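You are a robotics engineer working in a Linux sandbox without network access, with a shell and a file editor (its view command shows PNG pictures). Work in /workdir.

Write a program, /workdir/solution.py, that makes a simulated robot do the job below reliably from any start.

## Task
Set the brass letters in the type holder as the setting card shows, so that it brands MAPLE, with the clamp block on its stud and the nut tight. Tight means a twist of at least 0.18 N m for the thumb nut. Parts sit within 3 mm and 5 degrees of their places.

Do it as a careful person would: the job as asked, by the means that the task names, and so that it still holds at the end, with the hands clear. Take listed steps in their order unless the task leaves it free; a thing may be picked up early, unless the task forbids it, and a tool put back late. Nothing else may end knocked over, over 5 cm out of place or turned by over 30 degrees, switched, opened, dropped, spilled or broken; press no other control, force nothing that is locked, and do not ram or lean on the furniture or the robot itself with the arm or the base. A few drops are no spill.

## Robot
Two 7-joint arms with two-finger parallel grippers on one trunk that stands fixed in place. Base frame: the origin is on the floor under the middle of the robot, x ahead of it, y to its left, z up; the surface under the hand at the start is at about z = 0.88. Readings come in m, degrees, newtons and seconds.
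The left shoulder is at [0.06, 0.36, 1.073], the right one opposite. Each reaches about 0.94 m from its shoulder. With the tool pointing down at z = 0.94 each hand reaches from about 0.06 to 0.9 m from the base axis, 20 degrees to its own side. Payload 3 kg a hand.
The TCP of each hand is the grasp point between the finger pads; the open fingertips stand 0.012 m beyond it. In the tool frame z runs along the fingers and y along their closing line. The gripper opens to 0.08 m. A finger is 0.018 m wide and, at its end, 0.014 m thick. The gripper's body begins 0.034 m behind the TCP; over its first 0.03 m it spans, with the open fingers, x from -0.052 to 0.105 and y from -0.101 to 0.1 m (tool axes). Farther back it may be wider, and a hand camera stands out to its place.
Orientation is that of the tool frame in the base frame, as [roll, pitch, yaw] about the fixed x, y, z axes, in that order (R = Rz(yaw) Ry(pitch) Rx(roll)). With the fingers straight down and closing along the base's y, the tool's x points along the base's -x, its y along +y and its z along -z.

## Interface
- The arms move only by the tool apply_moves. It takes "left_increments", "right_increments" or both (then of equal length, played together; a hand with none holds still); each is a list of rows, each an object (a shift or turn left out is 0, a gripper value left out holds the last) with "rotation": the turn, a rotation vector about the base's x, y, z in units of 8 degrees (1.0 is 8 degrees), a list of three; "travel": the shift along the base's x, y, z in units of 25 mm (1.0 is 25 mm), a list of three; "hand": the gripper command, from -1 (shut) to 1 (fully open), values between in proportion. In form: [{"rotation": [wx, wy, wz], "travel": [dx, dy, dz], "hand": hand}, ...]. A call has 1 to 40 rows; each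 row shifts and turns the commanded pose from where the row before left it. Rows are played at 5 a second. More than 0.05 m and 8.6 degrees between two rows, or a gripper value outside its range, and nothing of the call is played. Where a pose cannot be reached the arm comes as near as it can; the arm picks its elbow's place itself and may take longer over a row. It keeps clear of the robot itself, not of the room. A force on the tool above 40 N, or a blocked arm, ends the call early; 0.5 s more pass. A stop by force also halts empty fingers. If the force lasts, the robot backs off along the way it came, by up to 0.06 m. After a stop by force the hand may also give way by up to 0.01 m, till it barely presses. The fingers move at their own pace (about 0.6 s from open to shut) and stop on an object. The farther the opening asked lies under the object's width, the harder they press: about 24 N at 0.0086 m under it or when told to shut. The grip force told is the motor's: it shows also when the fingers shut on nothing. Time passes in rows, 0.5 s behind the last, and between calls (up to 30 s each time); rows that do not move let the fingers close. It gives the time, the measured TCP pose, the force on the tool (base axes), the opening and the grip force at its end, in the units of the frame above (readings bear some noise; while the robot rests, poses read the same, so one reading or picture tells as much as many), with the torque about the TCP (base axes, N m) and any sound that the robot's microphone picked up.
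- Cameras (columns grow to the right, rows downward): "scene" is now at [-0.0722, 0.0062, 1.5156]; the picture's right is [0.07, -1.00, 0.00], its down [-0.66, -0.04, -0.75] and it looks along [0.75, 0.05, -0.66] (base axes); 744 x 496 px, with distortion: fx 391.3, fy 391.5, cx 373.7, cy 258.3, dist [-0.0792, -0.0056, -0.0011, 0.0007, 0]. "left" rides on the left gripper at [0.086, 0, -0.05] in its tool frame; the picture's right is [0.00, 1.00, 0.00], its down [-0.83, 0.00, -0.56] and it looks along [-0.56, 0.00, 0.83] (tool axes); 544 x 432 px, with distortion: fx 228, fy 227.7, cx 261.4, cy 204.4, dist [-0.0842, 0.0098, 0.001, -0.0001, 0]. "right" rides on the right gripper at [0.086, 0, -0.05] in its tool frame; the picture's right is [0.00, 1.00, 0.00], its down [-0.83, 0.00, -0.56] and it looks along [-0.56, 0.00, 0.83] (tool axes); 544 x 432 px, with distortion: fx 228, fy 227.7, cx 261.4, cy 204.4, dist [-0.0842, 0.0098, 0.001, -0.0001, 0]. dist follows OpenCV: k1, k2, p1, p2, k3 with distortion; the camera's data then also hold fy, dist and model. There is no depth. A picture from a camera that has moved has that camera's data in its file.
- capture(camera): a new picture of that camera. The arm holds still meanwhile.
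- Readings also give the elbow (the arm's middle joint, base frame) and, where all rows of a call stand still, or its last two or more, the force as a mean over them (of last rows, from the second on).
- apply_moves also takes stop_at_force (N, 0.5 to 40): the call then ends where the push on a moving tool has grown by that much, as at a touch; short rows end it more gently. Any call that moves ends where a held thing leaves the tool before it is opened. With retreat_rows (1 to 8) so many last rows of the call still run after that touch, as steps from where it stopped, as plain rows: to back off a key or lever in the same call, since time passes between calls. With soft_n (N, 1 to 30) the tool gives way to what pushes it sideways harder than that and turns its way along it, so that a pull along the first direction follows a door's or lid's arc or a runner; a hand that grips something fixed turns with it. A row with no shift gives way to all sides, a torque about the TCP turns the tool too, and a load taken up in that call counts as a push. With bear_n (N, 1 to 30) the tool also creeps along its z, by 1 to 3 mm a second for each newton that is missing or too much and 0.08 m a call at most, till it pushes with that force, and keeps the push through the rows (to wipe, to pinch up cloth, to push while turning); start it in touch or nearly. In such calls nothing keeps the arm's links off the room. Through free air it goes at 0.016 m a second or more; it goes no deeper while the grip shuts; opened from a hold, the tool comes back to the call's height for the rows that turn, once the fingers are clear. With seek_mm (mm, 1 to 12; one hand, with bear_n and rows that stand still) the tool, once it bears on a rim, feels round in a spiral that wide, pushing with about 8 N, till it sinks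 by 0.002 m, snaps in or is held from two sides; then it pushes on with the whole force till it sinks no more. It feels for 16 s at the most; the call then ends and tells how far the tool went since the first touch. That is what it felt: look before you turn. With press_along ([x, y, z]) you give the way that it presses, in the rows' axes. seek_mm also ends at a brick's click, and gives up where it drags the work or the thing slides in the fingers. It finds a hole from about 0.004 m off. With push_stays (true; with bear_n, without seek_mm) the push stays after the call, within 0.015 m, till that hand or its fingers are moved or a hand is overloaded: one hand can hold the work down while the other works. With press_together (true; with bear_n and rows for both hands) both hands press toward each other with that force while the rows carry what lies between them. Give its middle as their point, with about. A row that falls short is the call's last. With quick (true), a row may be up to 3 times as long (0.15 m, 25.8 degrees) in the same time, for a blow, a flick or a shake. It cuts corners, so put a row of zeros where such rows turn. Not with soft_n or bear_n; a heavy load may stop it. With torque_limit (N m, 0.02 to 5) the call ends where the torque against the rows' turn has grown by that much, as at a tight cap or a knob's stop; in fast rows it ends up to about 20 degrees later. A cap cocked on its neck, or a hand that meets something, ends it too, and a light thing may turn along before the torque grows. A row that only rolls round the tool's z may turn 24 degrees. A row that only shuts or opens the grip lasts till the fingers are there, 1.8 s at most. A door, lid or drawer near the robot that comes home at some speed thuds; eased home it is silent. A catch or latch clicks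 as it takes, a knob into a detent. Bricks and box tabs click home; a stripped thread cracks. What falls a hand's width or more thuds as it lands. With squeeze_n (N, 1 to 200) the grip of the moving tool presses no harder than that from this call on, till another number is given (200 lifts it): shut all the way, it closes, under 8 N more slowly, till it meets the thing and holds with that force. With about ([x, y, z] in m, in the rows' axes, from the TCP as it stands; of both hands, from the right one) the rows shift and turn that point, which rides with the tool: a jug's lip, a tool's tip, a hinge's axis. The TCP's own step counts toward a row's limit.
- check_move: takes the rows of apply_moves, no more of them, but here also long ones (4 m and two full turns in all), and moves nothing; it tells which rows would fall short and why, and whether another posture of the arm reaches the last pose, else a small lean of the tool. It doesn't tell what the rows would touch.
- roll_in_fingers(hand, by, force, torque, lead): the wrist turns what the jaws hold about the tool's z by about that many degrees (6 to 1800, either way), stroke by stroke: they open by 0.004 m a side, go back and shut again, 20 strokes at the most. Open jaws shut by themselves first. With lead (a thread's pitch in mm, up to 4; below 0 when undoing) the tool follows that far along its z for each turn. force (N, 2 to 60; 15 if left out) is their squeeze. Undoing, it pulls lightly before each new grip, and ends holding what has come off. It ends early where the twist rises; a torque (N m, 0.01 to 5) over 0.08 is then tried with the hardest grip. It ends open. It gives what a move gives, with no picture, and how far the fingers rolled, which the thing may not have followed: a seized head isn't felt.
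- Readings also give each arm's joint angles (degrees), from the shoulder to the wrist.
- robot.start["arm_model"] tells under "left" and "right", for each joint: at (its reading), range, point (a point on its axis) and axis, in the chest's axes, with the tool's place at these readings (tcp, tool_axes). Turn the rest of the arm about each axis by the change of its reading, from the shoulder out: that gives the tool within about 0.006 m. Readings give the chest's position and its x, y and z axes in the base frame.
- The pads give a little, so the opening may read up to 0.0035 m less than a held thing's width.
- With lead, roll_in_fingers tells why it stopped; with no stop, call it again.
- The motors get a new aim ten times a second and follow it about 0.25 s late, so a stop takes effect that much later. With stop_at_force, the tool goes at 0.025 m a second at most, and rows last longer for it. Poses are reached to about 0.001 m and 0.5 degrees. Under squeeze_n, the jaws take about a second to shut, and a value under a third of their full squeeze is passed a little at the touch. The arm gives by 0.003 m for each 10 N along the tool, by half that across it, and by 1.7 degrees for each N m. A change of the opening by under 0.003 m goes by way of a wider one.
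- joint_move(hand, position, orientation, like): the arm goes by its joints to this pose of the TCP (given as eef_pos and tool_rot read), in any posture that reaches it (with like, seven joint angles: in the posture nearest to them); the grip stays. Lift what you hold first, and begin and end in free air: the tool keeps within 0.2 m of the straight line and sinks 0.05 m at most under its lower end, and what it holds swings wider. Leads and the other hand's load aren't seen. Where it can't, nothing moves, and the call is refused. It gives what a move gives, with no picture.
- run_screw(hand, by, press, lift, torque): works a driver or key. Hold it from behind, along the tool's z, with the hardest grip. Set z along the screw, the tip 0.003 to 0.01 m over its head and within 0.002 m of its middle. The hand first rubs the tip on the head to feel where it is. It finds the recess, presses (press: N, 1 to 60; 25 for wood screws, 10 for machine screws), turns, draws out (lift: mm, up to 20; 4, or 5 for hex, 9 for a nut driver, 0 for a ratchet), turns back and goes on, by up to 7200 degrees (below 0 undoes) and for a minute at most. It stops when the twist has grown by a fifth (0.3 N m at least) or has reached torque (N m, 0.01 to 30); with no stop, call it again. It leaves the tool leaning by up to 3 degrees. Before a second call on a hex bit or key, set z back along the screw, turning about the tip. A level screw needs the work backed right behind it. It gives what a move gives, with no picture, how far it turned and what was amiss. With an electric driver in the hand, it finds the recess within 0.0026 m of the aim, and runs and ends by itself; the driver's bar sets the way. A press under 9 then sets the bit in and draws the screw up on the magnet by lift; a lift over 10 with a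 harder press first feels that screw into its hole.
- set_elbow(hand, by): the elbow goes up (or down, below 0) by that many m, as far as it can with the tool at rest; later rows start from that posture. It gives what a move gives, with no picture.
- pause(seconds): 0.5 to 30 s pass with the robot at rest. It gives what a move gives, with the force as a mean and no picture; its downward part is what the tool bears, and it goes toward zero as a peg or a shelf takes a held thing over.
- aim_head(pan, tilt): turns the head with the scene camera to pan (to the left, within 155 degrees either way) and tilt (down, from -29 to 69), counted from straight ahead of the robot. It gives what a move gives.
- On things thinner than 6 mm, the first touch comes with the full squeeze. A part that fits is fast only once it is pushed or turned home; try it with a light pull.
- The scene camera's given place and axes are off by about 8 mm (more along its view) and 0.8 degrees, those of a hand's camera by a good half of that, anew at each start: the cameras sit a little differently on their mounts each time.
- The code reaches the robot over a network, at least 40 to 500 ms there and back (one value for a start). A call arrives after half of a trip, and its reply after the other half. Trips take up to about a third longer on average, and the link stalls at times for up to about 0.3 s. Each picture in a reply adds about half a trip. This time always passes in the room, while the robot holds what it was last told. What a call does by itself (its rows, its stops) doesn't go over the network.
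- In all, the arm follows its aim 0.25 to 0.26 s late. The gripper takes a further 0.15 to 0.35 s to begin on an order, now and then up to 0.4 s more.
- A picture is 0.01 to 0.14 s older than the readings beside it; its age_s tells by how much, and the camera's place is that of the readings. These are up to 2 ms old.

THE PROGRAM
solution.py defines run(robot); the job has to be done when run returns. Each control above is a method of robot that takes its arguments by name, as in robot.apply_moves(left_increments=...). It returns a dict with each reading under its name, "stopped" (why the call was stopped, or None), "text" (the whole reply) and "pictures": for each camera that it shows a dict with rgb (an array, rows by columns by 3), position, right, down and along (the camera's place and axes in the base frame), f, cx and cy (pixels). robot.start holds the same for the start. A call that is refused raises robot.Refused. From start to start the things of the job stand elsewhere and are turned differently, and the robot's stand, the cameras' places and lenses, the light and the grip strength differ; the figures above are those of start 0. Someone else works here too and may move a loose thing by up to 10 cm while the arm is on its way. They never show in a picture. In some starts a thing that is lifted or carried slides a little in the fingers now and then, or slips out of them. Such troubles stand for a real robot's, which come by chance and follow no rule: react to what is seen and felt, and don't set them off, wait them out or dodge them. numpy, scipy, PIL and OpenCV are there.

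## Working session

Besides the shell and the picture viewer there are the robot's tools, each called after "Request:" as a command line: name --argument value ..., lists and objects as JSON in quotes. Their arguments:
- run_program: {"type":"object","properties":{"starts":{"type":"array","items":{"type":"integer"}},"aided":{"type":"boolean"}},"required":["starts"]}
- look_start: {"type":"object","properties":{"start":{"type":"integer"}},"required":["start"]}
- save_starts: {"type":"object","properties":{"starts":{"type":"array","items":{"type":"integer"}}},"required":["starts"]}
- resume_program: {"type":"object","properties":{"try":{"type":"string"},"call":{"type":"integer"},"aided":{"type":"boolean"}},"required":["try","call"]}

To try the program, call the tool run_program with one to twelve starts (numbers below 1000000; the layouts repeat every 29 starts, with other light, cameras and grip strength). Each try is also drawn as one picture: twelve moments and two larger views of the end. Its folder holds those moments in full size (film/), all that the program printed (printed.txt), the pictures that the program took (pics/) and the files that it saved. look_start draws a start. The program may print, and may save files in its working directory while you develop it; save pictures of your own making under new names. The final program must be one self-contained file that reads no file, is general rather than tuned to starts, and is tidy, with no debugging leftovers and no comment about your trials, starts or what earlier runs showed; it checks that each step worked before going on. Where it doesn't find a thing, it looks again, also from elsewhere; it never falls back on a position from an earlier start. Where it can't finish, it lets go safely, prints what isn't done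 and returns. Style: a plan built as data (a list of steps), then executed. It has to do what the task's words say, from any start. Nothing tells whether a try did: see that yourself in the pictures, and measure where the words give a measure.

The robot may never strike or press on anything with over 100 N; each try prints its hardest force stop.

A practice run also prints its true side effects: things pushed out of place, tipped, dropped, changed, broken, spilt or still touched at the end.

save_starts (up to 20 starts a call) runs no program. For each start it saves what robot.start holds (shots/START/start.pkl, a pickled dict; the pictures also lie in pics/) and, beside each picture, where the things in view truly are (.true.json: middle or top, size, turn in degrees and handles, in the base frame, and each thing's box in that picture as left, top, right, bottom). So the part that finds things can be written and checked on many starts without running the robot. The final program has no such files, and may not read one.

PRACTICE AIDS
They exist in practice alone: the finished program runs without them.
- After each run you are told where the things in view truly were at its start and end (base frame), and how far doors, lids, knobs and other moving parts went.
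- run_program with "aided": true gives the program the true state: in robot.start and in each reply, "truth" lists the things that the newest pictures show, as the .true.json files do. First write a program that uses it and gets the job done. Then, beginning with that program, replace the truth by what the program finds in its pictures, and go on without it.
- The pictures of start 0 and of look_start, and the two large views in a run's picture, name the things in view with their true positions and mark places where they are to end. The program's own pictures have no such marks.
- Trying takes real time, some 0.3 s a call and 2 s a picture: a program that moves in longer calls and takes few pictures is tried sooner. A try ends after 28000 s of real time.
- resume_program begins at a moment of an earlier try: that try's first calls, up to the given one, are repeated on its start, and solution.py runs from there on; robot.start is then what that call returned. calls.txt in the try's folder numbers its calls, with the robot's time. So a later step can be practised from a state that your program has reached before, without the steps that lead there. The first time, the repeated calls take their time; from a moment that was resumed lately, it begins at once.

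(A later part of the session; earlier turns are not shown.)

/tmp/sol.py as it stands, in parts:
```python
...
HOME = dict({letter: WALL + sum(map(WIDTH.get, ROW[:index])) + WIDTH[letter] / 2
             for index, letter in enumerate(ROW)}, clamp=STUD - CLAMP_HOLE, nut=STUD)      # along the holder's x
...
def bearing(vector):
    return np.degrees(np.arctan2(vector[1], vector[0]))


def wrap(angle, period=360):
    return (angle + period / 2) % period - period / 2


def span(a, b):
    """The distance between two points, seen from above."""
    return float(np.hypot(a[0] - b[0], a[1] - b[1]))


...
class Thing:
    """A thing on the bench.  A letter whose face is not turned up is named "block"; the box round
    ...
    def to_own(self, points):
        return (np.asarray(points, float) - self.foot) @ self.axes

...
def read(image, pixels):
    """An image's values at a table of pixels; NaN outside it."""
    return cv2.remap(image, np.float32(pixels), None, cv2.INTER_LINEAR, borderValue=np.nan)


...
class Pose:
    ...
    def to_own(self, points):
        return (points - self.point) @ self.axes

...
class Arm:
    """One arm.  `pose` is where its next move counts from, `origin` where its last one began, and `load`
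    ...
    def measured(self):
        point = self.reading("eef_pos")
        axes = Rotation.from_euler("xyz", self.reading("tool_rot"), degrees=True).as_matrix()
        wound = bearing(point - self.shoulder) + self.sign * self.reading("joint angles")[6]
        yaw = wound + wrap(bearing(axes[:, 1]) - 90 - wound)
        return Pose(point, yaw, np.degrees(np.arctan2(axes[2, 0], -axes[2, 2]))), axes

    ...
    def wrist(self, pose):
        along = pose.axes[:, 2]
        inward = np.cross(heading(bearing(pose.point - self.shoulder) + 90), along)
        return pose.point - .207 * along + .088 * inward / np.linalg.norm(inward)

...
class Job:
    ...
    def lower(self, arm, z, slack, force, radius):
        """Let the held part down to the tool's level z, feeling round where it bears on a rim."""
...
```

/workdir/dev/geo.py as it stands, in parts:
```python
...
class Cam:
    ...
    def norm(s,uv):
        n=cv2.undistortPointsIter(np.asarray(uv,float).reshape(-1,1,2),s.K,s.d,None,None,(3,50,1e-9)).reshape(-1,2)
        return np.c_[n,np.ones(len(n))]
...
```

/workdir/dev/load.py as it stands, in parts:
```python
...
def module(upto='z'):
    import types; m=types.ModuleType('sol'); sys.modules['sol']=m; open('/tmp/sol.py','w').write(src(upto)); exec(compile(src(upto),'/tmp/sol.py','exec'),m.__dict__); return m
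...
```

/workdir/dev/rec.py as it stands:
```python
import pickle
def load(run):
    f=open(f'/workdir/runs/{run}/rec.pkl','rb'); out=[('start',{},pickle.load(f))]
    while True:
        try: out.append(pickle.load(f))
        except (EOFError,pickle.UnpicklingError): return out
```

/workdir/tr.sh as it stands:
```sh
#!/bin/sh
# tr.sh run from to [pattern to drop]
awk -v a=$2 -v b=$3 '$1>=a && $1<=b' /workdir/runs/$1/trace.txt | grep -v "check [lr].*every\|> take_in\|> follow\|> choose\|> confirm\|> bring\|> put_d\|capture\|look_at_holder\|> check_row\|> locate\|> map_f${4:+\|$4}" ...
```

```bash
cd /workdir; python - <<'E'
import sys; sys.path.insert(0,'dev')
import rec,re,load,numpy as np
S=load.module()
for run in ('022_start11','022_start47'):
    R=rec.load(run); L=open(f'runs/{run}/trace.txt').readlines()
    for i,l in enumerate(L):
        if '> recover' in l:
            c=int(l.split()[0]); 
            if R[c][0]!='capture': continue
            T={t['name']:t for t in R[c][2]['truth']}
            if 'type holder' not in T: continue
            h=T['type holder']; H=S.Thing('holder',np.array([*h['centre'][:2],.88]),h['yaw'])
            print(run,c,h['centre'],h['yaw'],[(n,np.round((H.to_own(T[k]['centre'])-[S.HOME[n],0,.0355])*1000).tolist(),T[k]['yaw'],T[k].get('tilt')) for n in S.ROW if (k:=f'letter {n.lower()} type') in T and S.span(T[k]['centre'],h['centre'])<.075])
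            print(''.join(x for x in L[i-5:i] if '< follow' in x))
E
./tr.sh 022_start33 40 150 | head -90
```

```text
022_start11 398 [0.605, 0.022, 0.903] -90.0 [('E', [1.0, 1.0, -0.0], -90.0, 0), ('L', [1.0, 0.0, -0.0], -90.0, 0), ('P', [1.0, 1.0, -0.0], -90.0, 0), ('A', [0.0, 1.0, -0.0], -90.0, 0), ('M', [4.0, 1.0, -0.0], -90.0, 0)]
398  737 < follow_holder holder[0.606, 0.0229, 0.88] -90.2 s0.62/0.17

022_start47 88 [0.449, 0.407, 0.903] -45.0 [('E', [6.0, 1.0, -0.0], -45.0, 0), ('L', [41.0, 63.0, -22.0], -39.0, 0)]
 88  159 < follow_holder holder[0.4494, 0.4071, 0.88] -44.7 s0.76/0.17

022_start47 225 [0.448, 0.408, 0.903] -45.0 [('E', [0.0, 1.0, -0.0], -45.0, 0), ('L', [1.0, 0.0, -0.0], -45.0, 0), ('P', [1.0, 1.0, -0.0], -45.0, 0)]

022_start47 302 [0.448, 0.408, 0.903] -45.0 [('E', [0.0, 1.0, -0.0], -45.0, 0), ('L', [0.0, 1.0, -0.0], -45.0, 0), ('P', [1.0, 1.0, -0.0], -45.0, 0), ('A', [7.0, 0.0, -0.0], -45.0, 0)]
302  504 < follow_holder holder[0.4488, 0.4085, 0.88] -44.9 s0.74/0.17

 41 59 apply r 3 [.6534,.0252,1.0081] [-179.9,.0,-70.9] F [-.6,.1,.3] M .04 w .08 .1 
 42 64 apply r 17 [.7016,-.1956,1.0995] [179.9,.1,-165.5] F [.1,.5,.0] M .0 w .08 .0 
 46 65 apply r 3 [.7014,-.1957,1.1038] [179.9,.1,-165.5] F [.3,-.6,-.6] M .0 w .08 .0 
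 47 69 apply r 17 [.5929,.151,1.1468] [179.9,30.0,-136.3] F [-.3,-.1,-.3] M -.01 w .08 .1 
 48 69 < map_fixtures [holder[.6548,.0195,.88] -90.0 s0.60/.16,board[.7707,-.0156,.88] -89.7 s0.56/.22,card[.6738,.2446,.88] -87.7 s0.87/.31,vice[.6456,-.3035,.88] -90.4 s0.36/.28,scale[.9908,-.1029,.88] -91.9 
 48 69 < take_in [S[.7696,-.0627,.888] 92.4 s0.89/.54,A[.6139,-.1076,.88] 129.2 s0.94/.47,H[.7693,.0808,.888] -92.6 s0.92/.41,P[.8184,.1295,.88] 63.0 s0.87/.49,L[.8093,.2084,.88] 95.6 s0.78/.50,block[.7131,-.04
 48 69 < take_in [A[.6139,-.1076,.88] 129.2 s0.94/.47,L[.8093,.2084,.88] 95.6 s0.78/.50,P[.8182,.1293,.88] 61.6 s0.89/.40,S[.7691,-.0615,.888] 92.9 s0.92/.31,H[.7692,.0808,.888] 88.9 s0.94/.26,block[.8256,-.030
 48 69 < take_in [L[.8093,.2084,.88] 95.6 s0.78/.50,P[.8182,.1293,.88] 61.6 s0.89/.40,S[.7691,-.0615,.888] 92.9 s0.92/.31,H[.7692,.0808,.888] 88.9 s0.94/.26,block[.8256,-.0308,.88] -5.0 s0.84/.39 [26.8 15.1 20.
 48 69 < take_in [L[.8093,.2084,.88] 95.6 s0.78/.50,P[.8182,.1293,.88] 61.6 s0.89/.40,S[.7691,-.0615,.888] 92.9 s0.92/.31,block[.7157,-.0443,.88] 88.6 s0.63/.23 [22.4 18.4 20. ] face=False,nut[.7167,.018,.88] -
 48 69 < take_in [L[.8093,.2084,.88] 95.6 s0.78/.50,P[.8182,.1293,.88] 61.6 s0.89/.40,S[.7691,-.0615,.888] 92.9 s0.92/.31,block[.7157,-.0443,.88] 88.6 s0.63/.23 [22.4 18.4 20. ] face=False,nut[.7167,.018,.88] -
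 48 69 < take_in [L[.8093,.2084,.88] 95.6 s0.78/.50,P[.8182,.1293,.88] 61.6 s0.89/.40,H[.7694,.0808,.888] -91.8 s0.94/.20,block[.8247,-.0307,.88] -4.3 s0.84/.38 [24.3 15.5 20. ] face=False,clamp[.6729,-.1631,.8
 48 69 < take_in [L[.8093,.2084,.88] 95.6 s0.78/.50,P[.8182,.1293,.88] 61.6 s0.89/.40,H[.7694,.0808,.888] -91.8 s0.94/.20,block[.8247,-.0307,.88] -4.3 s0.84/.38 [24.3 15.5 20. ] face=False,clamp[.6729,-.1631,.8
 48 69 < take_in [L[.8093,.2084,.88] 95.6 s0.78/.50,P[.8182,.1293,.88] 61.6 s0.89/.40,H[.7694,.0808,.888] -91.8 s0.94/.20,block[.8247,-.0307,.88] -4.3 s0.84/.38 [24.3 15.5 20. ] face=False,clamp[.6729,-.1631,.8
 48 69 < take_in [L[.8093,.2084,.88] 95.6 s0.78/.50,P[.8182,.1293,.88] 61.6 s0.89/.40,H[.7694,.0808,.888] -91.8 s0.94/.20,block[.8247,-.0307,.88] -4.3 s0.84/.38 [24.3 15.5 20. ] face=False,S[.7693,-.0629,.888] 
 48 69 < take_in [L[.8093,.2084,.88] 95.6 s0.78/.50,P[.8182,.1293,.88] 61.6 s0.89/.40,H[.7694,.0808,.888] -91.8 s0.94/.20,block[.8247,-.0307,.88] -4.3 s0.84/.38 [24.3 15.5 20. ] face=False,S[.7693,-.0629,.888] 
 48 69 > examine block[.7133,-.0434,.88] -.9 s0.76/.16 [23.2 22.3 20. ] face=False
 51 103 apply r 14 [.7346,-.0354,1.0064] [179.9,15.3,-154.1] F [.3,-.1,.0] M .02 w .08 .0 
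 52 103 < take_in [L[.8093,.2084,.88] 95.6 s0.78/.50,P[.8182,.1293,.88] 61.6 s0.89/.40,H[.7694,.0808,.888] -91.8 s0.94/.20,A[.6137,-.1076,.88] 129.7 s0.95/.23,nut[.7169,.0178,.88] -8.1 s0.81/.19,clamp[.6732,-.1
 55 109 apply r 13 [.7169,-.0311,.9556] [-180.0,-.1,-90.8] F [.6,.1,.2] M -.01 w .08 .1 
 59 113 apply r 16 [.7043,-.0423,.9555] [-180.0,-.3,-.5] F [-.2,.1,.7] M .01 w .08 .0 
 63 122 apply r 38 [.7224,-.0522,.9547] [-179.8,.1,114.4] F [-.1,.3,.1] M .02 w .08 .0 
 67 125 apply r 13 [.7271,-.0424,.9543] [-179.9,-.1,179.3] F [-.5,-.3,.5] M -.02 w .08 .1 
 68 125 < examine block[.7121,-.0437,.88] 179.0 s0.74/.15 [25. 21.2 23. ] face=True
 68 125 < locate block[.7121,-.0437,.88] 179.0 s0.74/.15 [25. 21.2 23. ] face=True
 69 125 < choose <right block[.7121,-.0437,.88] 179.0 s0.74/.15 [25. 21.2 23. ] face=True P[.7046,-.0436,.9027] -1 -25 o0.033 -> P[.7622,-.1442,.9116] 160 55 c2.1 shift>
 71 132 apply r 7 [.7049,-.045,.9485] [-179.8,24.9,179.0] F [-.6,-.2,.9] M .01 w .0332 .1 
 72 132 < confirm block[.7121,-.0437,.88] 179.0 s0.74/.15 [25. 21.2 23. ] face=True
 73 133 apply r 3 [.7047,-.0425,.9219] [-179.8,24.9,179.0] F [.2,.4,-.3] M -.03 w .0332 .1 
 74 134 apply r 3 [.7059,-.0436,.9217] [-179.8,24.9,179.0] F [.7,-.3,.2] M -.07 w .0332 .0 
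 75 135 apply r 3 [.7041,-.0439,.9218] [-179.8,24.9,179.0] F [-.4,-.5,-.1] M .0 w .0332 .0 
 76 137 apply r 3 [.7041,-.0439,.9217] [-179.8,24.9,179.0] F [-.4,1.4,-.4] M .0 w .0332 .1 
 77 139 apply r 9 {'f': 4} [.7042,-.043,.9024] [-179.8,24.9,179.0] F [.4,.5,-.5] M .01 w .0332 .0 
 78 141 apply r 3 {'squeeze_n': 40} [.7041,-.0429,.9023] [-179.9,24.9,179.0] F [-.1,.0,-.4] M -.02 w .0218 39.1 
 79 142 apply r 6 [.7041,-.0445,.9333] [-179.8,24.8,179.0] F [-.6,-.1,-1.1] M .01 w .0218 38.5 
 81 149 apply r 28 [.761,-.1418,.9409] [-180.0,-55.1,-19.9] F [-.7,1.4,-1.1] M -.01 w .0218 38.7 the right forearm leant on something,up to 8 N
 82 150 apply r 4 [.7614,-.1386,.9396] [-179.5,-55.3,-19.9] F [-.2,.7,-.7] M -.03 w .0218 39.1 STOP2 the arm was blocked (forearm on something outside); the com the right forearm leant on something,up to 37 N
 82 150 ! put_down the right arm stopped: STOP2 the arm was blocked (forearm on something outside); the commanded pose is now the measured one
 82 150 > recover
 83 152 apply r 6 [.7621,-.139,.9699] [-179.6,-55.3,-20.1] F [.5,1.1,-1.6] M .01 w .0218 39.1 the right forearm leant on something,up to 8 N
 86 160 apply r 28 [.6717,-.1106,.9332] [179.7,24.9,-180.0] F [-.9,.0,-1.3] M -.02 w .0218 39.2 
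 87 162 apply r 5 [.6716,-.1086,.9118] [179.7,24.9,-180.0] F [.4,-.8,-.8] M -.03 w .0218 38.9 
 88 165 apply r 11 {'f': 3} [.6715,-.1087,.9024] [179.7,24.9,-180.0] F [-.2,.7,.2] M .01 w .0218 39.1 STOP9 force
 89 166 apply r 3 {'squeeze_n': 40} [.6711,-.109,.9024] [179.7,24.9,-180.0] F [-.4,-.3,-.5] M .0 w .0336 .0 
 90 168 apply r 6 [.6707,-.1094,.9329] [180.0,24.9,-180.0] F [-.7,.6,-.6] M .01 w .0336 .0 
 93 169 apply r 3 [.6695,-.1086,.9427] [180.0,25.0,-180.0] F [-.2,.0,.5] M .06 w .0336 .1 
 94 172 apply r 8 [.7284,-.0896,.9795] [-179.9,.1,-158.1] F [.9,-.3,.4] M .02 w .0336 .0 
 95 172 < take_in [L[.8093,.2084,.88] 95.6 s0.78/.50,P[.8182,.1293,.88] 61.6 s0.89/.40,H[.7694,.0808,.888] -91.8 s0.94/.20,A[.6137,-.1076,.88] 129.7 s0.95/.23,nut[.7169,.0178,.88] -8.1 s0.81/.19,block[.5569,.26
 98 180 apply r 25 [.6,.0174,.9906] [-179.9,.1,-.2] F [.2,.1,-.2] M -.02 w .0336 .1 
 99 180 < follow_holder holder[.6544,.0204,.88] -89.9 s0.63/.15
 99 180 < check_row []
102 182 apply r 3 [.5998,.0175,.9916] [-179.9,.1,-.2] F [.0,-.4,.0] M -.02 w .0336 .1 
103 188 apply r 25 [.7268,-.0907,1.0207] [-179.9,.0,-158.1] F [.4,-.2,1.0] M .02 w .0336 .2 
104 188 < take_in [L[.8093,.2084,.88] 95.6 s0.78/.50,P[.8182,.1293,.88] 61.6 s0.89/.40,H[.7694,.0808,.888] -91.8 s0.94/.20,A[.6137,-.1076,.88] 129.7 s0.95/.23,nut[.7169,.0178,.88] -8.1 s0.81/.19,block[.5569,.26
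104 188 > examine block[.6791,-.109,.88] .3 s0.82/.18 [23.9 22.3 20. ] face=False
107 192 apply r 5 [.7271,-.0894,.9791] [-179.9,.0,-158.1] F [-.2,-.2,-.5] M .02 w .0336 .1 
108 192 < take_in [L[.8093,.2084,.88] 95.6 s0.78/.50,P[.8182,.1293,.88] 61.6 s0.89/.40,H[.7694,.0808,.888] -91.8 s0.94/.20,A[.6137,-.1076,.88] 129.7 s0.95/.23,nut[.7169,.0178,.88] -8.1 s0.81/.19,block[.5569,.26
111 198 apply r 13 [.6789,-.0967,.9558] [-179.7,.1,-90.3] F [.6,.2,-.5] M .0 w .0336 .0 
115 202 apply r 16 [.6693,-.1069,.9545] [-180.0,-.1,-.1] F [.3,.8,.1] M -.03 w .0336 .2 
119 211 apply r 38 [.6828,-.1181,.9542] [-179.8,-.1,114.9] F [.3,-.4,.3] M .03 w .0336 .1 
123 215 apply r 13 [.6903,-.1072,.9549] [-179.6,-.1,179.7] F [-.5,.3,.0] M .03 w .0336 .0 
124 215 < examine block[.6788,-.1089,.88] 179.8 s0.75/.14 [25. 21.5 22.9] face=True
124 215 < locate block[.6788,-.1089,.88] 179.8 s0.75/.14 [25. 21.5 22.9] face=True
125 215 < choose <right block[.6788,-.1089,.88] 179.8 s0.75/.14 [25. 21.5 22.9] face=True P[.6713,-.1089,.9045] -0 -25 o0.033 -> P[.7605,-.1436,.9119] 160 55 c5.3 shift>
127 221 apply r 7 [.6689,-.1104,.9501] [-179.8,25.1,179.6] F [-.7,.0,.1] M -.01 w .0336 .1 
128 221 < confirm block[.6788,-.1089,.88] 179.8 s0.75/.14 [25. 21.5 22.9] face=True
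129 222 apply r 3 [.6709,-.1095,.9232] [-179.8,25.1,179.7] F [.6,.1,-.1] M .05 w .0336 .0 
130 224 apply r 3 [.6719,-.11,.9222] [-179.8,25.1,179.7] F [-.8,.6,-.8] M .02 w .0336 .0 
131 225 apply r 3 [.6718,-.1089,.9222] [-179.8,25.1,179.7] F [-.2,-.2,-.4] M -.01 w .0336 .0 
132 226 apply r 3 [.6713,-.1086,.9221] [-179.8,25.1,179.6] F [.2,.8,1.4] M -.01 w .0336 .0 
133 228 apply r 8 {'f': 4} [.6709,-.108,.9037] [-179.8,25.1,179.6] F [.4,-1.5,-.7] M -.02 w .0336 .1 
134 230 apply r 3 {'squeeze_n': 40} [.6709,-.108,.9037] [-179.8,25.1,179.6] F [-.1,-.3,.6] M .01 w .0217 38.7 
135 231 apply r 6 [.6717,-.1078,.9336] [-179.8,25.1,179.6] F [.5,.6,-.8] M -.01 w .0217 39.7 
137 233 apply r 4 [.6718,-.1079,.9541] [-179.8,25.1,179.6] F [.7,-1.0,-1.0] M -.02 w .0217 39.0 
138 239 apply r 28 [.7611,-.1431,.9432] [-179.8,-55.0,-20.0] F [-.5,.3,-.8] M .0 w .0217 39.1 the right forearm leant on something,up to 5 N
139 240 apply r 5 [.7616,-.1394,.9411] [-179.6,-55.3,-19.8] F [-.7,.4,-1.2] M -.05 w .0217 38.5 STOP3 the arm was blocked; the commanded pose is now the measured the right forearm leant on something,up to 18 N
139 240 ! put_down the right arm stopped: STOP3 the arm was blocked; the commanded pose is now the measured one
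139 240 > recover
140 242 apply r 6 [.7613,-.1399,.9708] [-179.8,-55.3,-19.7] F [-.9,-.3,-1.6] M -.02 w .0217 39.1 the right forearm leant on something,up to 6 N
143 252 apply r 34 [.6731,-.1042,.9346] [180.0,25.1,140.2] F [.1,.0,-1.6] M -.01 w .0217 39.3 
144 254 apply r 5 [.6733,-.1033,.9145] [180.0,25.1,140.2] F [-.1,.4,-.4] M -.01 w .0217 38.9 
145 256 apply r 11 {'f': 3} [.6731,-.1034,.9035] [180.0,25.1,140.2] F [-1.1,.0,-.4] M .02 w .0217 38.7 STOP10 force
146 258 apply r 3 {'squeeze_n': 40} [.6731,-.1034,.9035] [180.0,25.1,140.2] F [.3,-.2,.5] M -.03 w .0333 .0 
147 260 apply r 6 [.6727,-.1034,.9331] [180.0,25.1,140.2] F [.0,.0,.9] M -.03 w .0333 .0 
150 261 apply r 3 [.6727,-.1019,.9383] [180.0,25.1,140.2] F [.5,.1,-.9] M .02 w .0333 .1 
```

```bash
cd /workdir; grep -l "leant" runs/*/trace.txt; python - <<'E'
import sys; sys.path.insert(0,'dev')
import rec,re,load,numpy as np,os
S=load.module()
np.set_printoptions(precision=3,suppress=True)
for run in sorted(os.listdir('runs')):
    if not os.path.exists(f'runs/{run}/rec.pkl'): continue
    if 'leant' not in open(f'runs/{run}/trace.txt').read() if os.path.exists(f'runs/{run}/trace.txt') else True: continue
    R=rec.load(run)
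    for i,(n,k,r) in enumerate(R):
        if isinstance(r,dict) and 'leant' in r.get('text',''):
            l=[x for x in r['text'].split('\n') if 'leant' in x][0]; h='left' if 'left' in l else 'right'
            class Rb: start=R[0][2]
            a=S.Arm(Rb,h); a.reply=r; p,_=a.measured()
            print(run,i,l[:70],'tcp',p.point,round(p.yaw),round(p.tilt),'wrist',a.wrist(p),'elbow',r[h+'_elbow'],r[h+'_joint angles'])
R=rec.load('022_start33'); print(R[0][2]['arm_model']['right']); print([t for t in R[0][2]['truth'] if 'vice' in t['name']])
E
ls runs/022_start33/film
```

```text
runs/022_start33/trace.txt
runs/022_start9/trace.txt
022_start33 81 the right forearm leant on something, up to 8 N tcp [ 0.761 -0.142  0.941] 160 55 wrist [ 0.546 -0.101  0.993] elbow [0.2935, -0.3077, 1.2946] [8.2, 32.6, 14.2, 101.9, -96.9, 37.1, -62.5]
022_start33 82 the right forearm leant on something, up to 37 N tcp [ 0.761 -0.139  0.94 ] 161 55 wrist [ 0.546 -0.099  0.991] elbow [0.2897, -0.3038, 1.2949] [8.4, 32.8, 14.1, 101.7, -97.5, 36.9, -62.0]
022_start33 83 the right forearm leant on something, up to 8 N tcp [ 0.762 -0.139  0.97 ] 160 55 wrist [ 0.547 -0.099  1.021] elbow [0.2806, -0.3042, 1.3064] [7.9, 29.9, 14.7, 102.2, -93.8, 36.9, -65.9]
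022_start33 138 the right forearm leant on something, up to 5 N tcp [ 0.761 -0.143  0.943] 160 55 wrist [ 0.546 -0.103  0.996] elbow [0.2904, -0.3065, 1.2965] [8.9, 32.1, 13.0, 102.1, -96.4, 36.3, -62.7]
022_start33 139 the right forearm leant on something, up to 18 N tcp [ 0.762 -0.139  0.941] 161 55 wrist [ 0.546 -0.1    0.992] elbow [0.2918, -0.3034, 1.294] [9.2, 32.5, 12.9, 101.8, -97.2, 36.4, -62.0]
022_start33 140 the right forearm leant on something, up to 6 N tcp [ 0.761 -0.14   0.971] 160 55 wrist [ 0.546 -0.1    1.022] elbow [0.2775, -0.3074, 1.3083] [8.7, 29.5, 13.5, 102.5, -93.5, 36.3, -66.0]
022_start9 183 the right forearm leant on something, up to 11 N tcp [ 0.615 -0.134  0.911] 160 57 wrist [ 0.398 -0.096  0.96 ] elbow [0.2147, -0.2802, 1.3506] [26.4, 17.7, 1.9, 127.6, -103.1, 40.2, -41.9]
{'at': [8.23, -1.8, 5.13, 100.9, 0.16, 80.89, 13.35], 'range': [[-164.0, 164.0], [-99.0, 99.0], [-164.0, 164.0], [6.0, 174.0], [-164.0, 164.0], [-33.0, 179.0], [-209.0, 119.0]], 'point': [[0.06, -0.36, 0.0], [0.06, -0.36, 0.0], [0.0502, -0.3614, 0.3158], [0.1304, -0.3424, 0.3184], [0.512, -0.2516, 0.3391], [0.512, -0.2516, 0.3391], [0.5976, -0.2313, 0.2321]], 'axis': [[0.0, 0.0, 1.0], [-0.1432, 0.9897, 0.0], [-0.031, -0.0045, 0.9995], [-0.2311, 0.9729, -0.0028], [0.9608, 0.2278, -0.1583], [-0.2307, 0.973, 0.0], [0.0, 0.0, -1.0]], 'slides': [False, False, False, False, False, False, False], 'tcp': [0.5976, -0.2313, 0.1321], 'tool_axes': [[-1.0, 0.0002, 0.0], [0.0002, 1.0, 0.0], [0.0, 0.0, -1.0]]}
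[{'name': 'vice jaw', 'centre': [0.59, -0.3, 0.95], 'moves': 'slides', 'axis': [-1.0, 0.0, 0.0], 'now': 0.0, 'shut_open': [0.0, 0.08]}, {'name': 'vice screw bar', 'centre': [0.515, -0.3, 0.926], 'handles': [[0.513, -0.3, 0.926]], 'moves': 'turns', 'axis': [-1.0, 0.0, 0.0], 'pivot': [0.531, -0.3, 0.926], 'now': 0.0, 'shut_open': [0.0, 200.0]}]
00_0s.png
01_23s.png
02_58s.png
03_106s.png
04_137s.png
05_180s.png
06_240s.png
07_300s.png
08_374s.png
09_475s.png
10_608s.png
11_745s.png
```

View /workdir/runs/022_start33/film.png

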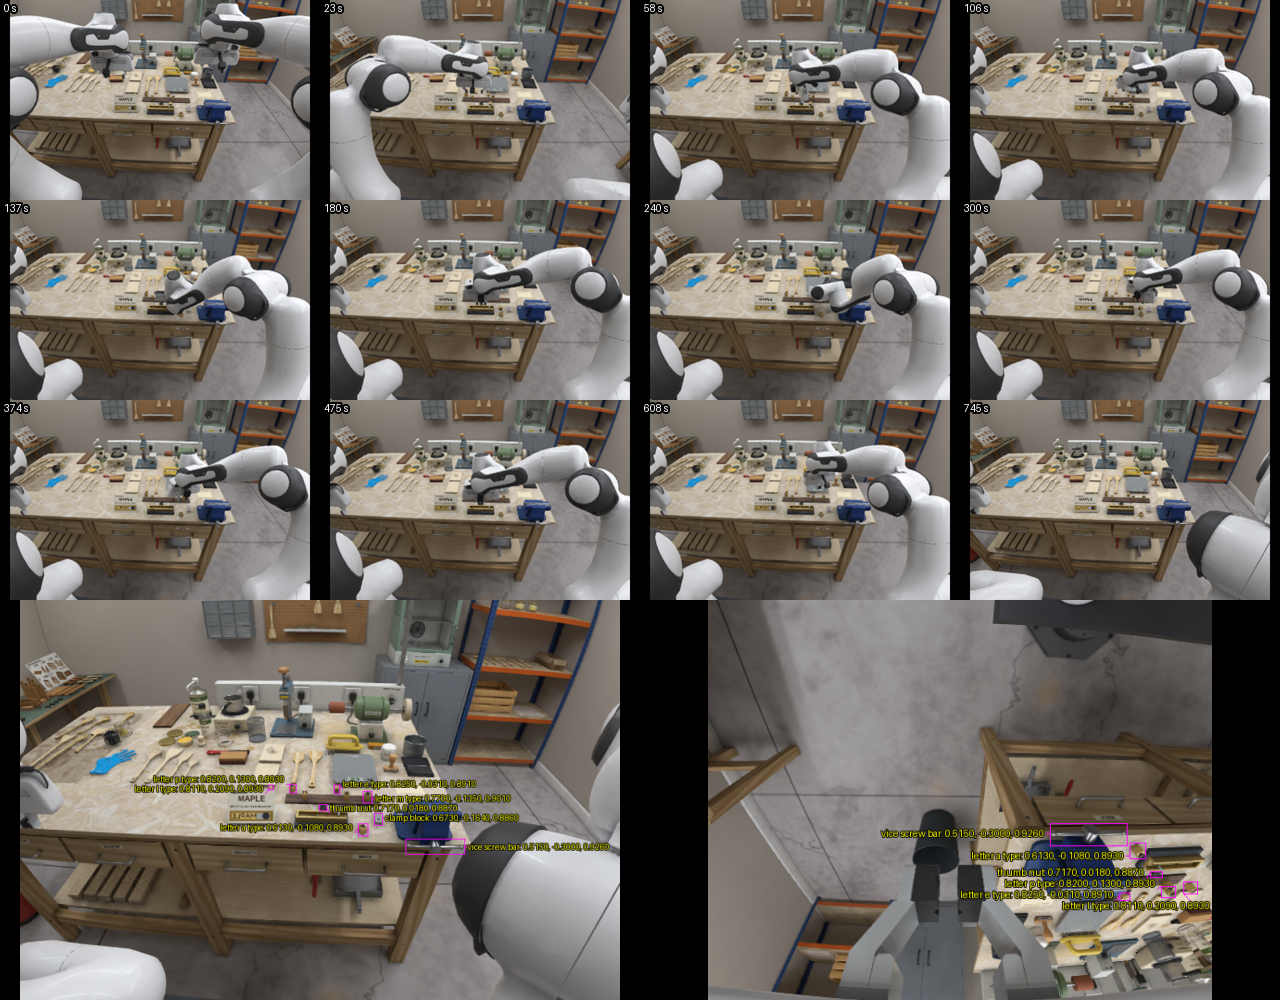

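```bash
cd /workdir; cat > /tmp/fk.py <<'E'
import sys; sys.path.insert(0,'/workdir/dev')
import rec,re,load,numpy as np,os
from scipy.spatial.transform import Rotation as Ro
S=load.module()
np.set_printoptions(precision=3,suppress=True,linewidth=200)
def fk(start,h,q):
    m=start['arm_model'][h]; P=np.array(m['point']+[m['tcp']],float); A=np.array(m['axis'],float)
    for j in range(7):
        R=Ro.from_rotvec(A[j]*np.radians(q[j]-m['at'][j])).as_matrix()
        P[j+1:]=(P[j+1:]-P[j])@R.T+P[j]; A[j+1:]=A[j+1:]@R.T
    return P+start['chest position'],A
E
cat > /tmp/t40.py <<'E'
exec(open('/tmp/fk.py').read())
import pickle
rows=[]
for run in sorted(os.listdir('runs')):
    if run<'012' or not os.path.exists(f'runs/{run}/rec.pkl'): continue
    R=rec.load(run); st=R[0][2]; T={t['name']:t for t in st.get('truth') or []}
    class Rb: start=st
    arms={h:S.Arm(Rb,h) for h in ('left','right')}
    for i,(n,k,r) in enumerate(R):
        if not isinstance(r,dict): continue
        for t in r.get('truth') or []: T[t['name']]=t
        if n!='apply_moves': continue
        h='left' if 'left_increments' in k else 'right'
        a=arms[h]; a.reply=r; p,_=a.measured(); P,A=fk(st,h,r[h+'_joint angles'])
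        rows.append(dict(run=run,i=i,h=h,point=p.point,yaw=p.yaw,tilt=p.tilt,P=P,A=A,q=r[h+'_joint angles'],leant='leant' in r['text'],holder=T.get('type holder'),bar=T.get('vice screw bar'),shoulder=a.shoulder,elbow=r[h+'_elbow']))
pickle.dump(rows,open('/tmp/arm_rows.pkl','wb'))
for r in rows:
    hs=r['P'][5]+.09*r['A'][5]
    if r['leant'] or hs[2]<.955: print(r['run'],r['i'],r['h'][0],r['leant'],'tilt',round(r['tilt']),'wrist',r['P'][5],'ax6',r['A'][5],'housing',hs,'holder',r['holder']['centre'][:2],'bar',r['bar'] and r['bar']['centre'])
E
python /tmp/t40.py | head -70
```

```text
022_start33 81 r True tilt 55 wrist [ 0.597 -0.165  1.092] ax6 [-0.635 -0.26  -0.727] housing [ 0.54  -0.188  1.027] holder [0.655, 0.02] bar [0.515, -0.3, 0.926]
022_start33 82 r True tilt 55 wrist [ 0.597 -0.164  1.091] ax6 [-0.63  -0.271 -0.728] housing [ 0.54  -0.188  1.026] holder [0.655, 0.02] bar [0.515, -0.3, 0.926]
022_start33 83 r True tilt 55 wrist [ 0.594 -0.164  1.117] ax6 [-0.626 -0.206 -0.752] housing [ 0.537 -0.183  1.05 ] holder [0.655, 0.02] bar [0.515, -0.3, 0.926]
022_start33 138 r True tilt 55 wrist [ 0.597 -0.168  1.095] ax6 [-0.635 -0.257 -0.729] housing [ 0.54  -0.191  1.029] holder [0.655, 0.02] bar [0.515, -0.3, 0.926]
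022_start33 139 r True tilt 55 wrist [ 0.597 -0.165  1.092] ax6 [-0.63  -0.272 -0.728] housing [ 0.541 -0.19   1.027] holder [0.655, 0.02] bar [0.515, -0.3, 0.926]
022_start33 140 r True tilt 55 wrist [ 0.593 -0.166  1.118] ax6 [-0.626 -0.207 -0.752] housing [ 0.537 -0.185  1.05 ] holder [0.655, 0.02] bar [0.515, -0.3, 0.926]
022_start9 183 r True tilt 57 wrist [ 0.466 -0.142  1.08 ] ax6 [-0.601 -0.573 -0.557] housing [ 0.412 -0.194  1.03 ] holder [0.505, 0.02] bar [0.365, -0.3, 0.926]
```

```bash
cd /workdir; cat > /tmp/t41.py <<'E'
exec(open('/tmp/fk.py').read())
import pickle
rows=[r for r in pickle.load(open('/tmp/arm_rows.pkl','rb')) if r['point'][2]<1.05]
def unit(v): return v/np.linalg.norm(v)
def swivel(r):
    s,e,w=r['shoulder'],r['P'][3],r['P'][5]; n=unit(w-s); up=unit(np.array([0,0,1.])-n*n[2]); side=np.cross(up,n)
    return np.degrees(np.arctan2((e-s)@side,(e-s)@up))*(1 if r['h']=='left' else -1)
print(len(rows)); 
r=rows[0]; print('upper',np.linalg.norm(r['P'][3]-r['shoulder']),'fore',np.linalg.norm(r['P'][5]-r['P'][3]), 'angle',np.degrees(np.arccos(unit(r['P'][5]-r['P'][3])@r['A'][4])), 'elbow err',np.percentile([np.linalg.norm(r['P'][3]-r['elbow']) for r in rows],[50,99]))
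for h in ('left','right'):
  for lo,hi in ((-60,-20),(-20,-5),(-5,5),(5,30),(30,70)):
    sel=[r for r in rows if r['h']==h and lo<=r['tilt']<hi]
    if sel: print(h,lo,hi,len(sel),'swivel',np.percentile([swivel(r) for r in sel],[0,5,25,50,75,95,100]).round(),'J5',np.percentile([r['q'][4] for r in sel],[0,5,50,95,100]).round(),'J6',np.percentile([r['q'][5] for r in sel],[0,5,50,100]).round())
seen=set()
for r in rows:
    if r['tilt']>30 and (r['run'],round(r['yaw']/5)) not in seen:
        seen.add((r['run'],round(r['yaw']/5))); print(r['run'],r['h'][0],r['point'],round(r['yaw']),round(r['tilt']),'off',round(S.wrap(r['yaw']+180-S.bearing(r['point']-r['shoulder']))),'sw',round(swivel(r)),r['q'],'hz',round((r['P'][5]+.13*r['A'][5])[2]-r['point'][2],3))
E
python /tmp/t41.py
```

```text
12531
upper 0.3265718491155334 fore 0.39280729372047046 angle 167.88328526062244 elbow err [0.002 0.005]
left -60 -20 130 swivel [-48. -26.  -3.   9.  17.  24.  71.] J5 [-78. -61.  -6.  33.  69.] J6 [12. 15. 46. 90.]
left -20 -5 673 swivel [-66. -16.  -4.   2.  20.  71.  74.] J5 [-80. -78.   0.  25.  66.] J6 [22. 32. 49. 78.]
left -5 5 6751 swivel [-53. -10.   1.   6.  16.  79.  86.] J5 [-82. -77.  -8.  12.  52.] J6 [29. 38. 52. 93.]
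left 5 30 184 swivel [-8. -5. -0.  3. 10. 46. 52.] J5 [-74. -71. -19.  23.  26.] J6 [40. 43. 54. 97.]
left 30 70 73 swivel [-44. -42. -21.   1.   6.  59.  61.] J5 [-159. -157.  -92.   44.   44.] J6 [ 2.  5. 28. 78.]
right -60 -20 179 swivel [-31. -11.  -4.   1.  16.  48.  61.] J5 [-64. -49. -25.  17.  57.] J6 [ 0. 10. 36. 99.]
right -20 -5 306 swivel [-37. -13.  -2.   5.  21.  48.  81.] J5 [-77. -51.  -6.  23.  45.] J6 [24. 40. 52. 81.]
right -5 5 3820 swivel [-54. -12.   2.   6.  12.  34.  73.] J5 [-73. -39.  -7.  17.  61.] J6 [34. 41. 54. 87.]
right 5 30 197 swivel [-43. -41.   2.   5.  14.  28.  36.] J5 [-73. -63. -17.  56.  59.] J6 [30. 39. 68. 88.]
right 30 70 218 swivel [-36. -32.  -0.   6.  12.  33.  47.] J5 [-115. -108.  -47.   44.   50.] J6 [  3.  35.  76. 122.]
012_start9 l [ 0.489 -0.109  0.916] -180 57 off 48 sw -23 [97.7, 31.7, -48.0, 120.2, -79.6, 24.9, -47.4] hz 0.243
013_start2 r [ 0.701 -0.357  0.917] 80 57 off -100 sw -4 [18.6, 41.2, -5.9, 87.8, -46.9, 83.8, -47.2] hz 0.083
013_start38 l [ 0.486 -0.108  0.916] -180 57 off 47 sw -41 [113.8, 45.9, -67.0, 123.3, -57.9, 10.4, -58.4] hz 0.245
013_start4 r [ 0.753 -0.347  0.916] -80 55 off 99 sw 5 [-16.1, 49.6, 6.6, 73.4, 45.3, 84.8, 52.9] hz 0.247
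013_start9 l [ 0.487 -0.11   0.917] -180 57 off 48 sw -42 [113.9, 46.3, -67.0, 123.0, -57.1, 10.6, -58.6] hz 0.244
014_start4 r [ 0.764 -0.345  0.917] -80 55 off 99 sw 6 [-16.4, 52.3, 7.7, 68.8, 44.2, 85.9, 54.9] hz 0.247
014_start5 r [0.487 0.144 0.917] 180 57 off -50 sw 9 [39.5, 27.3, 19.5, 114.5, -95.9, 51.5, -49.9] hz 0.077
015_start0 r [0.585 0.168 0.933] 180 57 off -46 sw 32 [13.4, 46.2, 47.8, 98.6, -108.5, 62.7, -63.4] hz 0.048
015_start0 l [0.585 0.184 0.933] -200 55 off -1 sw 59 [-70.9, 60.5, 80.6, 140.1, -144.6, 37.3, -88.2] hz 0.227
015_start10 r [ 0.439 -0.057  0.954] 52 40 off -167 sw 8 [22.0, 22.8, 21.7, 106.0, -12.7, 93.0, -2.8] hz 0.211
015_start10 r [ 0.614 -0.115  0.938] 80 40 off -124 sw 10 [20.0, 35.9, 16.4, 88.2, -35.9, 90.1, -33.0] hz 0.161
015_start10 l [0.532 0.246 0.934] -200 55 off -6 sw 49 [-86.5, 49.6, 84.9, 149.0, -151.9, 27.6, -77.3] hz 0.238
015_start14 r [ 0.562 -0.266  0.934] 0 55 off 169 sw 8 [-2.5, 39.2, 13.0, 85.2, 1.6, 110.5, 11.9] hz 0.211
015_start16 r [ 0.609 -0.117  0.935] 160 46 off -44 sw -32 [92.6, 34.6, -69.3, 132.2, -42.4, 6.5, -82.9] hz 0.059
015_start16 l [ 0.533 -0.109  0.933] -180 55 off 45 sw -6 [63.6, 24.7, -15.2, 114.7, -86.7, 34.1, -54.7] hz 0.247
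015_start6 r [ 0.609 -0.147  0.947] -1 45 off 157 sw -14 [29.5, 46.0, -19.9, 70.4, 23.4, 110.6, 10.0] hz 0.224
015_start6 r [0.571 0.109 0.933] 160 55 off -63 sw -5 [59.0, 32.1, -8.5, 102.3, -69.2, 51.5, -58.2] hz 0.066
015_start7 l [0.506 0.155 0.933] -180 55 off 25 sw 1 [69.5, -1.2, -43.1, 147.7, -128.4, 28.5, -32.1] hz 0.237
015_start7 r [0.494 0.161 0.933] 160 55 off -70 sw 33 [21.1, 44.1, 50.6, 100.8, -92.5, 83.4, -51.5] hz 0.079
019_start16 r [ 0.497 -0.105  0.934] 160 57 off -50 sw 0 [39.5, 4.0, 1.1, 143.2, -93.7, 46.9, -40.6] hz 0.1
019_start19 r [ 0.475 -0.055  0.947] 108 40 off -108 sw 8 [20.5, 17.2, 28.7, 118.2, -42.7, 76.4, -37.0] hz 0.154
019_start19 r [ 0.549 -0.049  0.931] 120 40 off -92 sw 11 [18.1, 24.0, 27.3, 112.1, -53.7, 70.6, -45.7] hz 0.138
020_start0 l [ 0.598 -0.017  0.984] -209 50 off 7 sw 2 [22.1, 19.3, 7.1, 112.2, -123.3, 1.9, -58.1] hz 0.253
020_start1 r [0.597 0.063 0.931] 140 55 off -78 sw 1 [48.6, 36.0, 1.9, 94.8, -63.0, 68.7, -54.2] hz 0.074
020_start3 r [ 0.588 -0.022  0.983] 87 50 off -126 sw 7 [36.7, 43.9, 10.6, 69.9, -38.4, 107.2, -37.1] hz 0.125
021_start11 r [0.827 0.027 0.944] 185 40 off -22 sw 30 [5.9, 58.8, 35.2, 66.2, -72.4, 37.4, -116.8] hz 0.058
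021_start15 r [ 0.559 -0.217  0.935] 0 57 off 164 sw -33 [-137.6, -50.8, 136.0, 79.5, 30.5, 121.1, -7.0] hz 0.173
021_start2 r [ 0.7   -0.357  0.933] 80 57 off -101 sw -2 [17.1, 39.7, -3.7, 87.8, -47.9, 85.8, -47.6] hz 0.083
021_start4 r [ 0.696 -0.116  0.935] -60 46 off 99 sw 13 [-3.8, 43.0, 19.0, 81.9, 31.5, 75.2, 58.5] hz 0.257
021_start4 r [ 0.752 -0.356  0.935] -80 57 off 100 sw 23 [-32.2, 52.7, 29.5, 73.2, 29.9, 81.7, 60.6] hz 0.244
021_start9 l [ 0.507 -0.108  0.933] -180 55 off 46 sw 1 [50.3, 21.6, 2.1, 118.3, -91.8, 40.9, -51.8] hz 0.246
022_start11 r [ 0.726 -0.345  0.934] -80 55 off 98 sw 0 [-11.7, 42.1, -0.2, 82.9, 50.1, 84.9, 49.2] hz 0.247
022_start11 r [ 0.573 -0.157  0.954] 76 40 off -126 sw 4 [22.8, 25.4, 9.4, 101.6, -30.2, 86.2, -32.3] hz 0.162
022_start11 r [ 0.72  -0.146  0.949] 120 40 off -78 sw 5 [19.2, 33.5, 8.9, 93.1, -52.2, 63.4, -64.7] hz 0.107
022_start17 r [ 0.544 -0.274  0.934] 100 57 off -90 sw 18 [-22.4, 23.3, 53.0, 126.5, -68.5, 87.6, -31.3] hz 0.118
022_start17 r [ 0.65  -0.237  0.938] 120 40 off -72 sw -15 [-121.5, -23.5, 138.6, 120.0, -38.3, 41.0, -70.0] hz 0.098
022_start33 r [ 0.761 -0.142  0.941] 160 55 off -37 sw 8 [8.2, 32.6, 14.2, 101.9, -96.9, 37.1, -62.5] hz 0.057
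022_start8 r [ 0.677 -0.171  0.934] 100 55 off -97 sw 5 [23.9, 38.4, 8.6, 89.4, -55.0, 85.7, -46.4] hz 0.092
022_start9 r [ 0.615 -0.133  0.94 ] 160 57 off -42 sw 0 [26.3, 14.1, 2.0, 128.4, -99.7, 39.5, -46.2] hz 0.087
022_start9 l [0.632 0.178 0.95 ] 65 50 off -98 sw 4 [-2.3, 28.2, 8.0, 102.4, 43.9, 76.3, 48.6] hz 0.103
024_start16 r [ 0.495 -0.142  0.945] 89 40 off -118 sw 8 [10.4, 15.9, 28.6, 119.9, -36.9, 79.3, -30.5] hz 0.164
024_start16 r [ 0.675 -0.227  0.931] 80 40 off -112 sw 12 [6.3, 37.4, 19.9, 88.5, -43.7, 85.8, -39.9] hz 0.148
```

```bash
cd /workdir; W=230 ./tr.sh 022_start33 150 430 "apply r\|apply l\|< take_in\|< follow\|< check_row" | head -70; grep "< take_in" runs/022_start33/trace.txt | tail -1 | cut -c1-900
```

```text
161 281 > examine block[.6794,-.1076,.88] 49.3 s0.81/.18 [21.2 25.8 20. ] face=False
181 303 < examine block[.6787,-.1079,.88] 139.7 s0.77/.14 [25. 21.4 22.3] face=True
181 303 < locate block[.6787,-.1079,.88] 139.7 s0.77/.14 [25. 21.4 22.3] face=True
182 303 < choose <right block[.6787,-.1079,.88] 139.7 s0.77/.14 [25. 21.4 22.3] face=True P[.673,-.103,.902] -40 -25 o0.033 -> P[.7625,-.1323,.9115] 160 55 c8.3 shift>
185 316 < confirm block[.6787,-.1079,.88] 139.7 s0.77/.14 [25. 21.4 22.3] face=True
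208 356 > rummage E [.6789,-.1085,.88]
224 374 < rummage stray[.6542,-.0517,.9006] -180.3 s0.00/1.00 [23.3 25.8 27.2] face=False
224 374 < locate stray[.6542,-.0517,.9006] -180.3 s0.00/1.00 [23.3 25.8 27.2] face=False
225 374 < choose <right stray[.6542,-.0517,.9006] -180.3 s0.00/1.00 [23.3 25.8 27.2] face=False P[.6542,-.0517,.9288] 90 0 o0.035 -> P[.6669,-.1085,.9082] 80 0 c2.8 shift>
230 400 > recover
242 417 > rummage E [.6789,-.1085,.88]
258 436 < rummage stray[.6535,-.051,.9002] -1.6 s0.00/1.00 [22.8 25.9 27.1] face=False
258 436 < locate stray[.6535,-.051,.9002] -1.6 s0.00/1.00 [22.8 25.9 27.1] face=False
259 436 < choose <right stray[.6535,-.051,.9002] -1.6 s0.00/1.00 [22.8 25.9 27.1] face=False P[.6535,-.0494,.9311] 88 27 o0.035 -> P[.6906,-.107,.9109] 100 27 c3.5 shift>
267 464 > recover
279 481 > rummage E [.6789,-.1085,.88]
295 500 < rummage stray[.6534,-.05,.8997] -181.5 s0.00/1.00 [22.6 22.1 28.7] face=False
295 500 < locate stray[.6534,-.05,.8997] -181.5 s0.00/1.00 [22.6 22.1 28.7] face=False
296 500 < choose <right stray[.6534,-.05,.8997] -181.5 s0.00/1.00 [22.6 22.1 28.7] face=False P[.6474,-.0498,.9393] 178 15 o0.034 -> P[.661,-.1085,.9196] 180 15 c3.2 shift>
305 525 > recover
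317 540 > rummage E [.6789,-.1085,.88]
333 558 < rummage stray[.654,-.0517,.9011] -2.0 s0.00/1.00 [23. 25.8 27.1] face=False
333 558 < locate stray[.654,-.0517,.9011] -2.0 s0.00/1.00 [23. 25.8 27.1] face=False
334 558 < choose <right stray[.654,-.0517,.9011] -2.0 s0.00/1.00 [23. 25.8 27.1] face=False P[.6474,-.0515,.94] -2 -27 o0.038 -> P[.6963,-.1085,.9189] 0 -27 c3.5 shift>
341 590 > recover
352 608 > rummage E [.6789,-.1085,.88]
368 627 < rummage stray[.6532,-.0513,.9013] -181.5 s0.00/1.00 [22.1 25.9 26.8] face=False
368 627 < locate stray[.6532,-.0513,.9013] -181.5 s0.00/1.00 [22.1 25.9 26.8] face=False
369 627 < choose <right stray[.6532,-.0513,.9013] -181.5 s0.00/1.00 [22.1 25.9 26.8] face=False P[.6532,-.0529,.9318] 88 -27 o0.034 -> P[.7037,-.1099,.9106] 120 -27 c3.6 shift>
377 654 > recover
389 671 > rummage E [.6789,-.1085,.88]
405 690 < rummage stray[.6537,-.0511,.9001] -180.7 s0.00/1.00 [22.8 25.6 26.9] face=False
405 690 < locate stray[.6537,-.0511,.9001] -180.7 s0.00/1.00 [22.8 25.6 26.9] face=False
407 713 < choose <left stray[.6537,-.0511,.9001] -180.7 s0.00/1.00 [22.8 25.6 26.9] face=False P[.6538,-.0446,.9307] -91 -27 o0.035 -> P[.692,-.102,.9106] -100 -27 c5.6 shift>
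415 729 > recover
389  671 < take_in [L[0.8093, 0.2084, 0.88] 95.6 s0.78/0.50, P[0.8182, 0.1293, 0.88] 61.6 s0.89/0.40, H[0.7694, 0.0808, 0.888] -91.8 s0.94/0.20, A[0.6137, -0.1076, 0.88] 129.7 s0.95/0.23, nut[0.7169, 0.0178, 0.88] -8.1 s0.81/0.19, block[0.5569, 0.2672, 0.88] 92.3 s0.59/0.39 [22.8 14.5 20. ] face=False, S[0.77, -0.0634, 0.888] -91.0 s0.84/0.23, M[0.7703, -0.1351, 0.888] 158.5 s0.95/0.16, block[0.825, -0.0303, 0.88] -1.7 s0.86/0.36 [24.  15.3 20. ] face=False, clamp[0.6737, -0.1631, 0.88] 178.0 s0.85/0.19]
```

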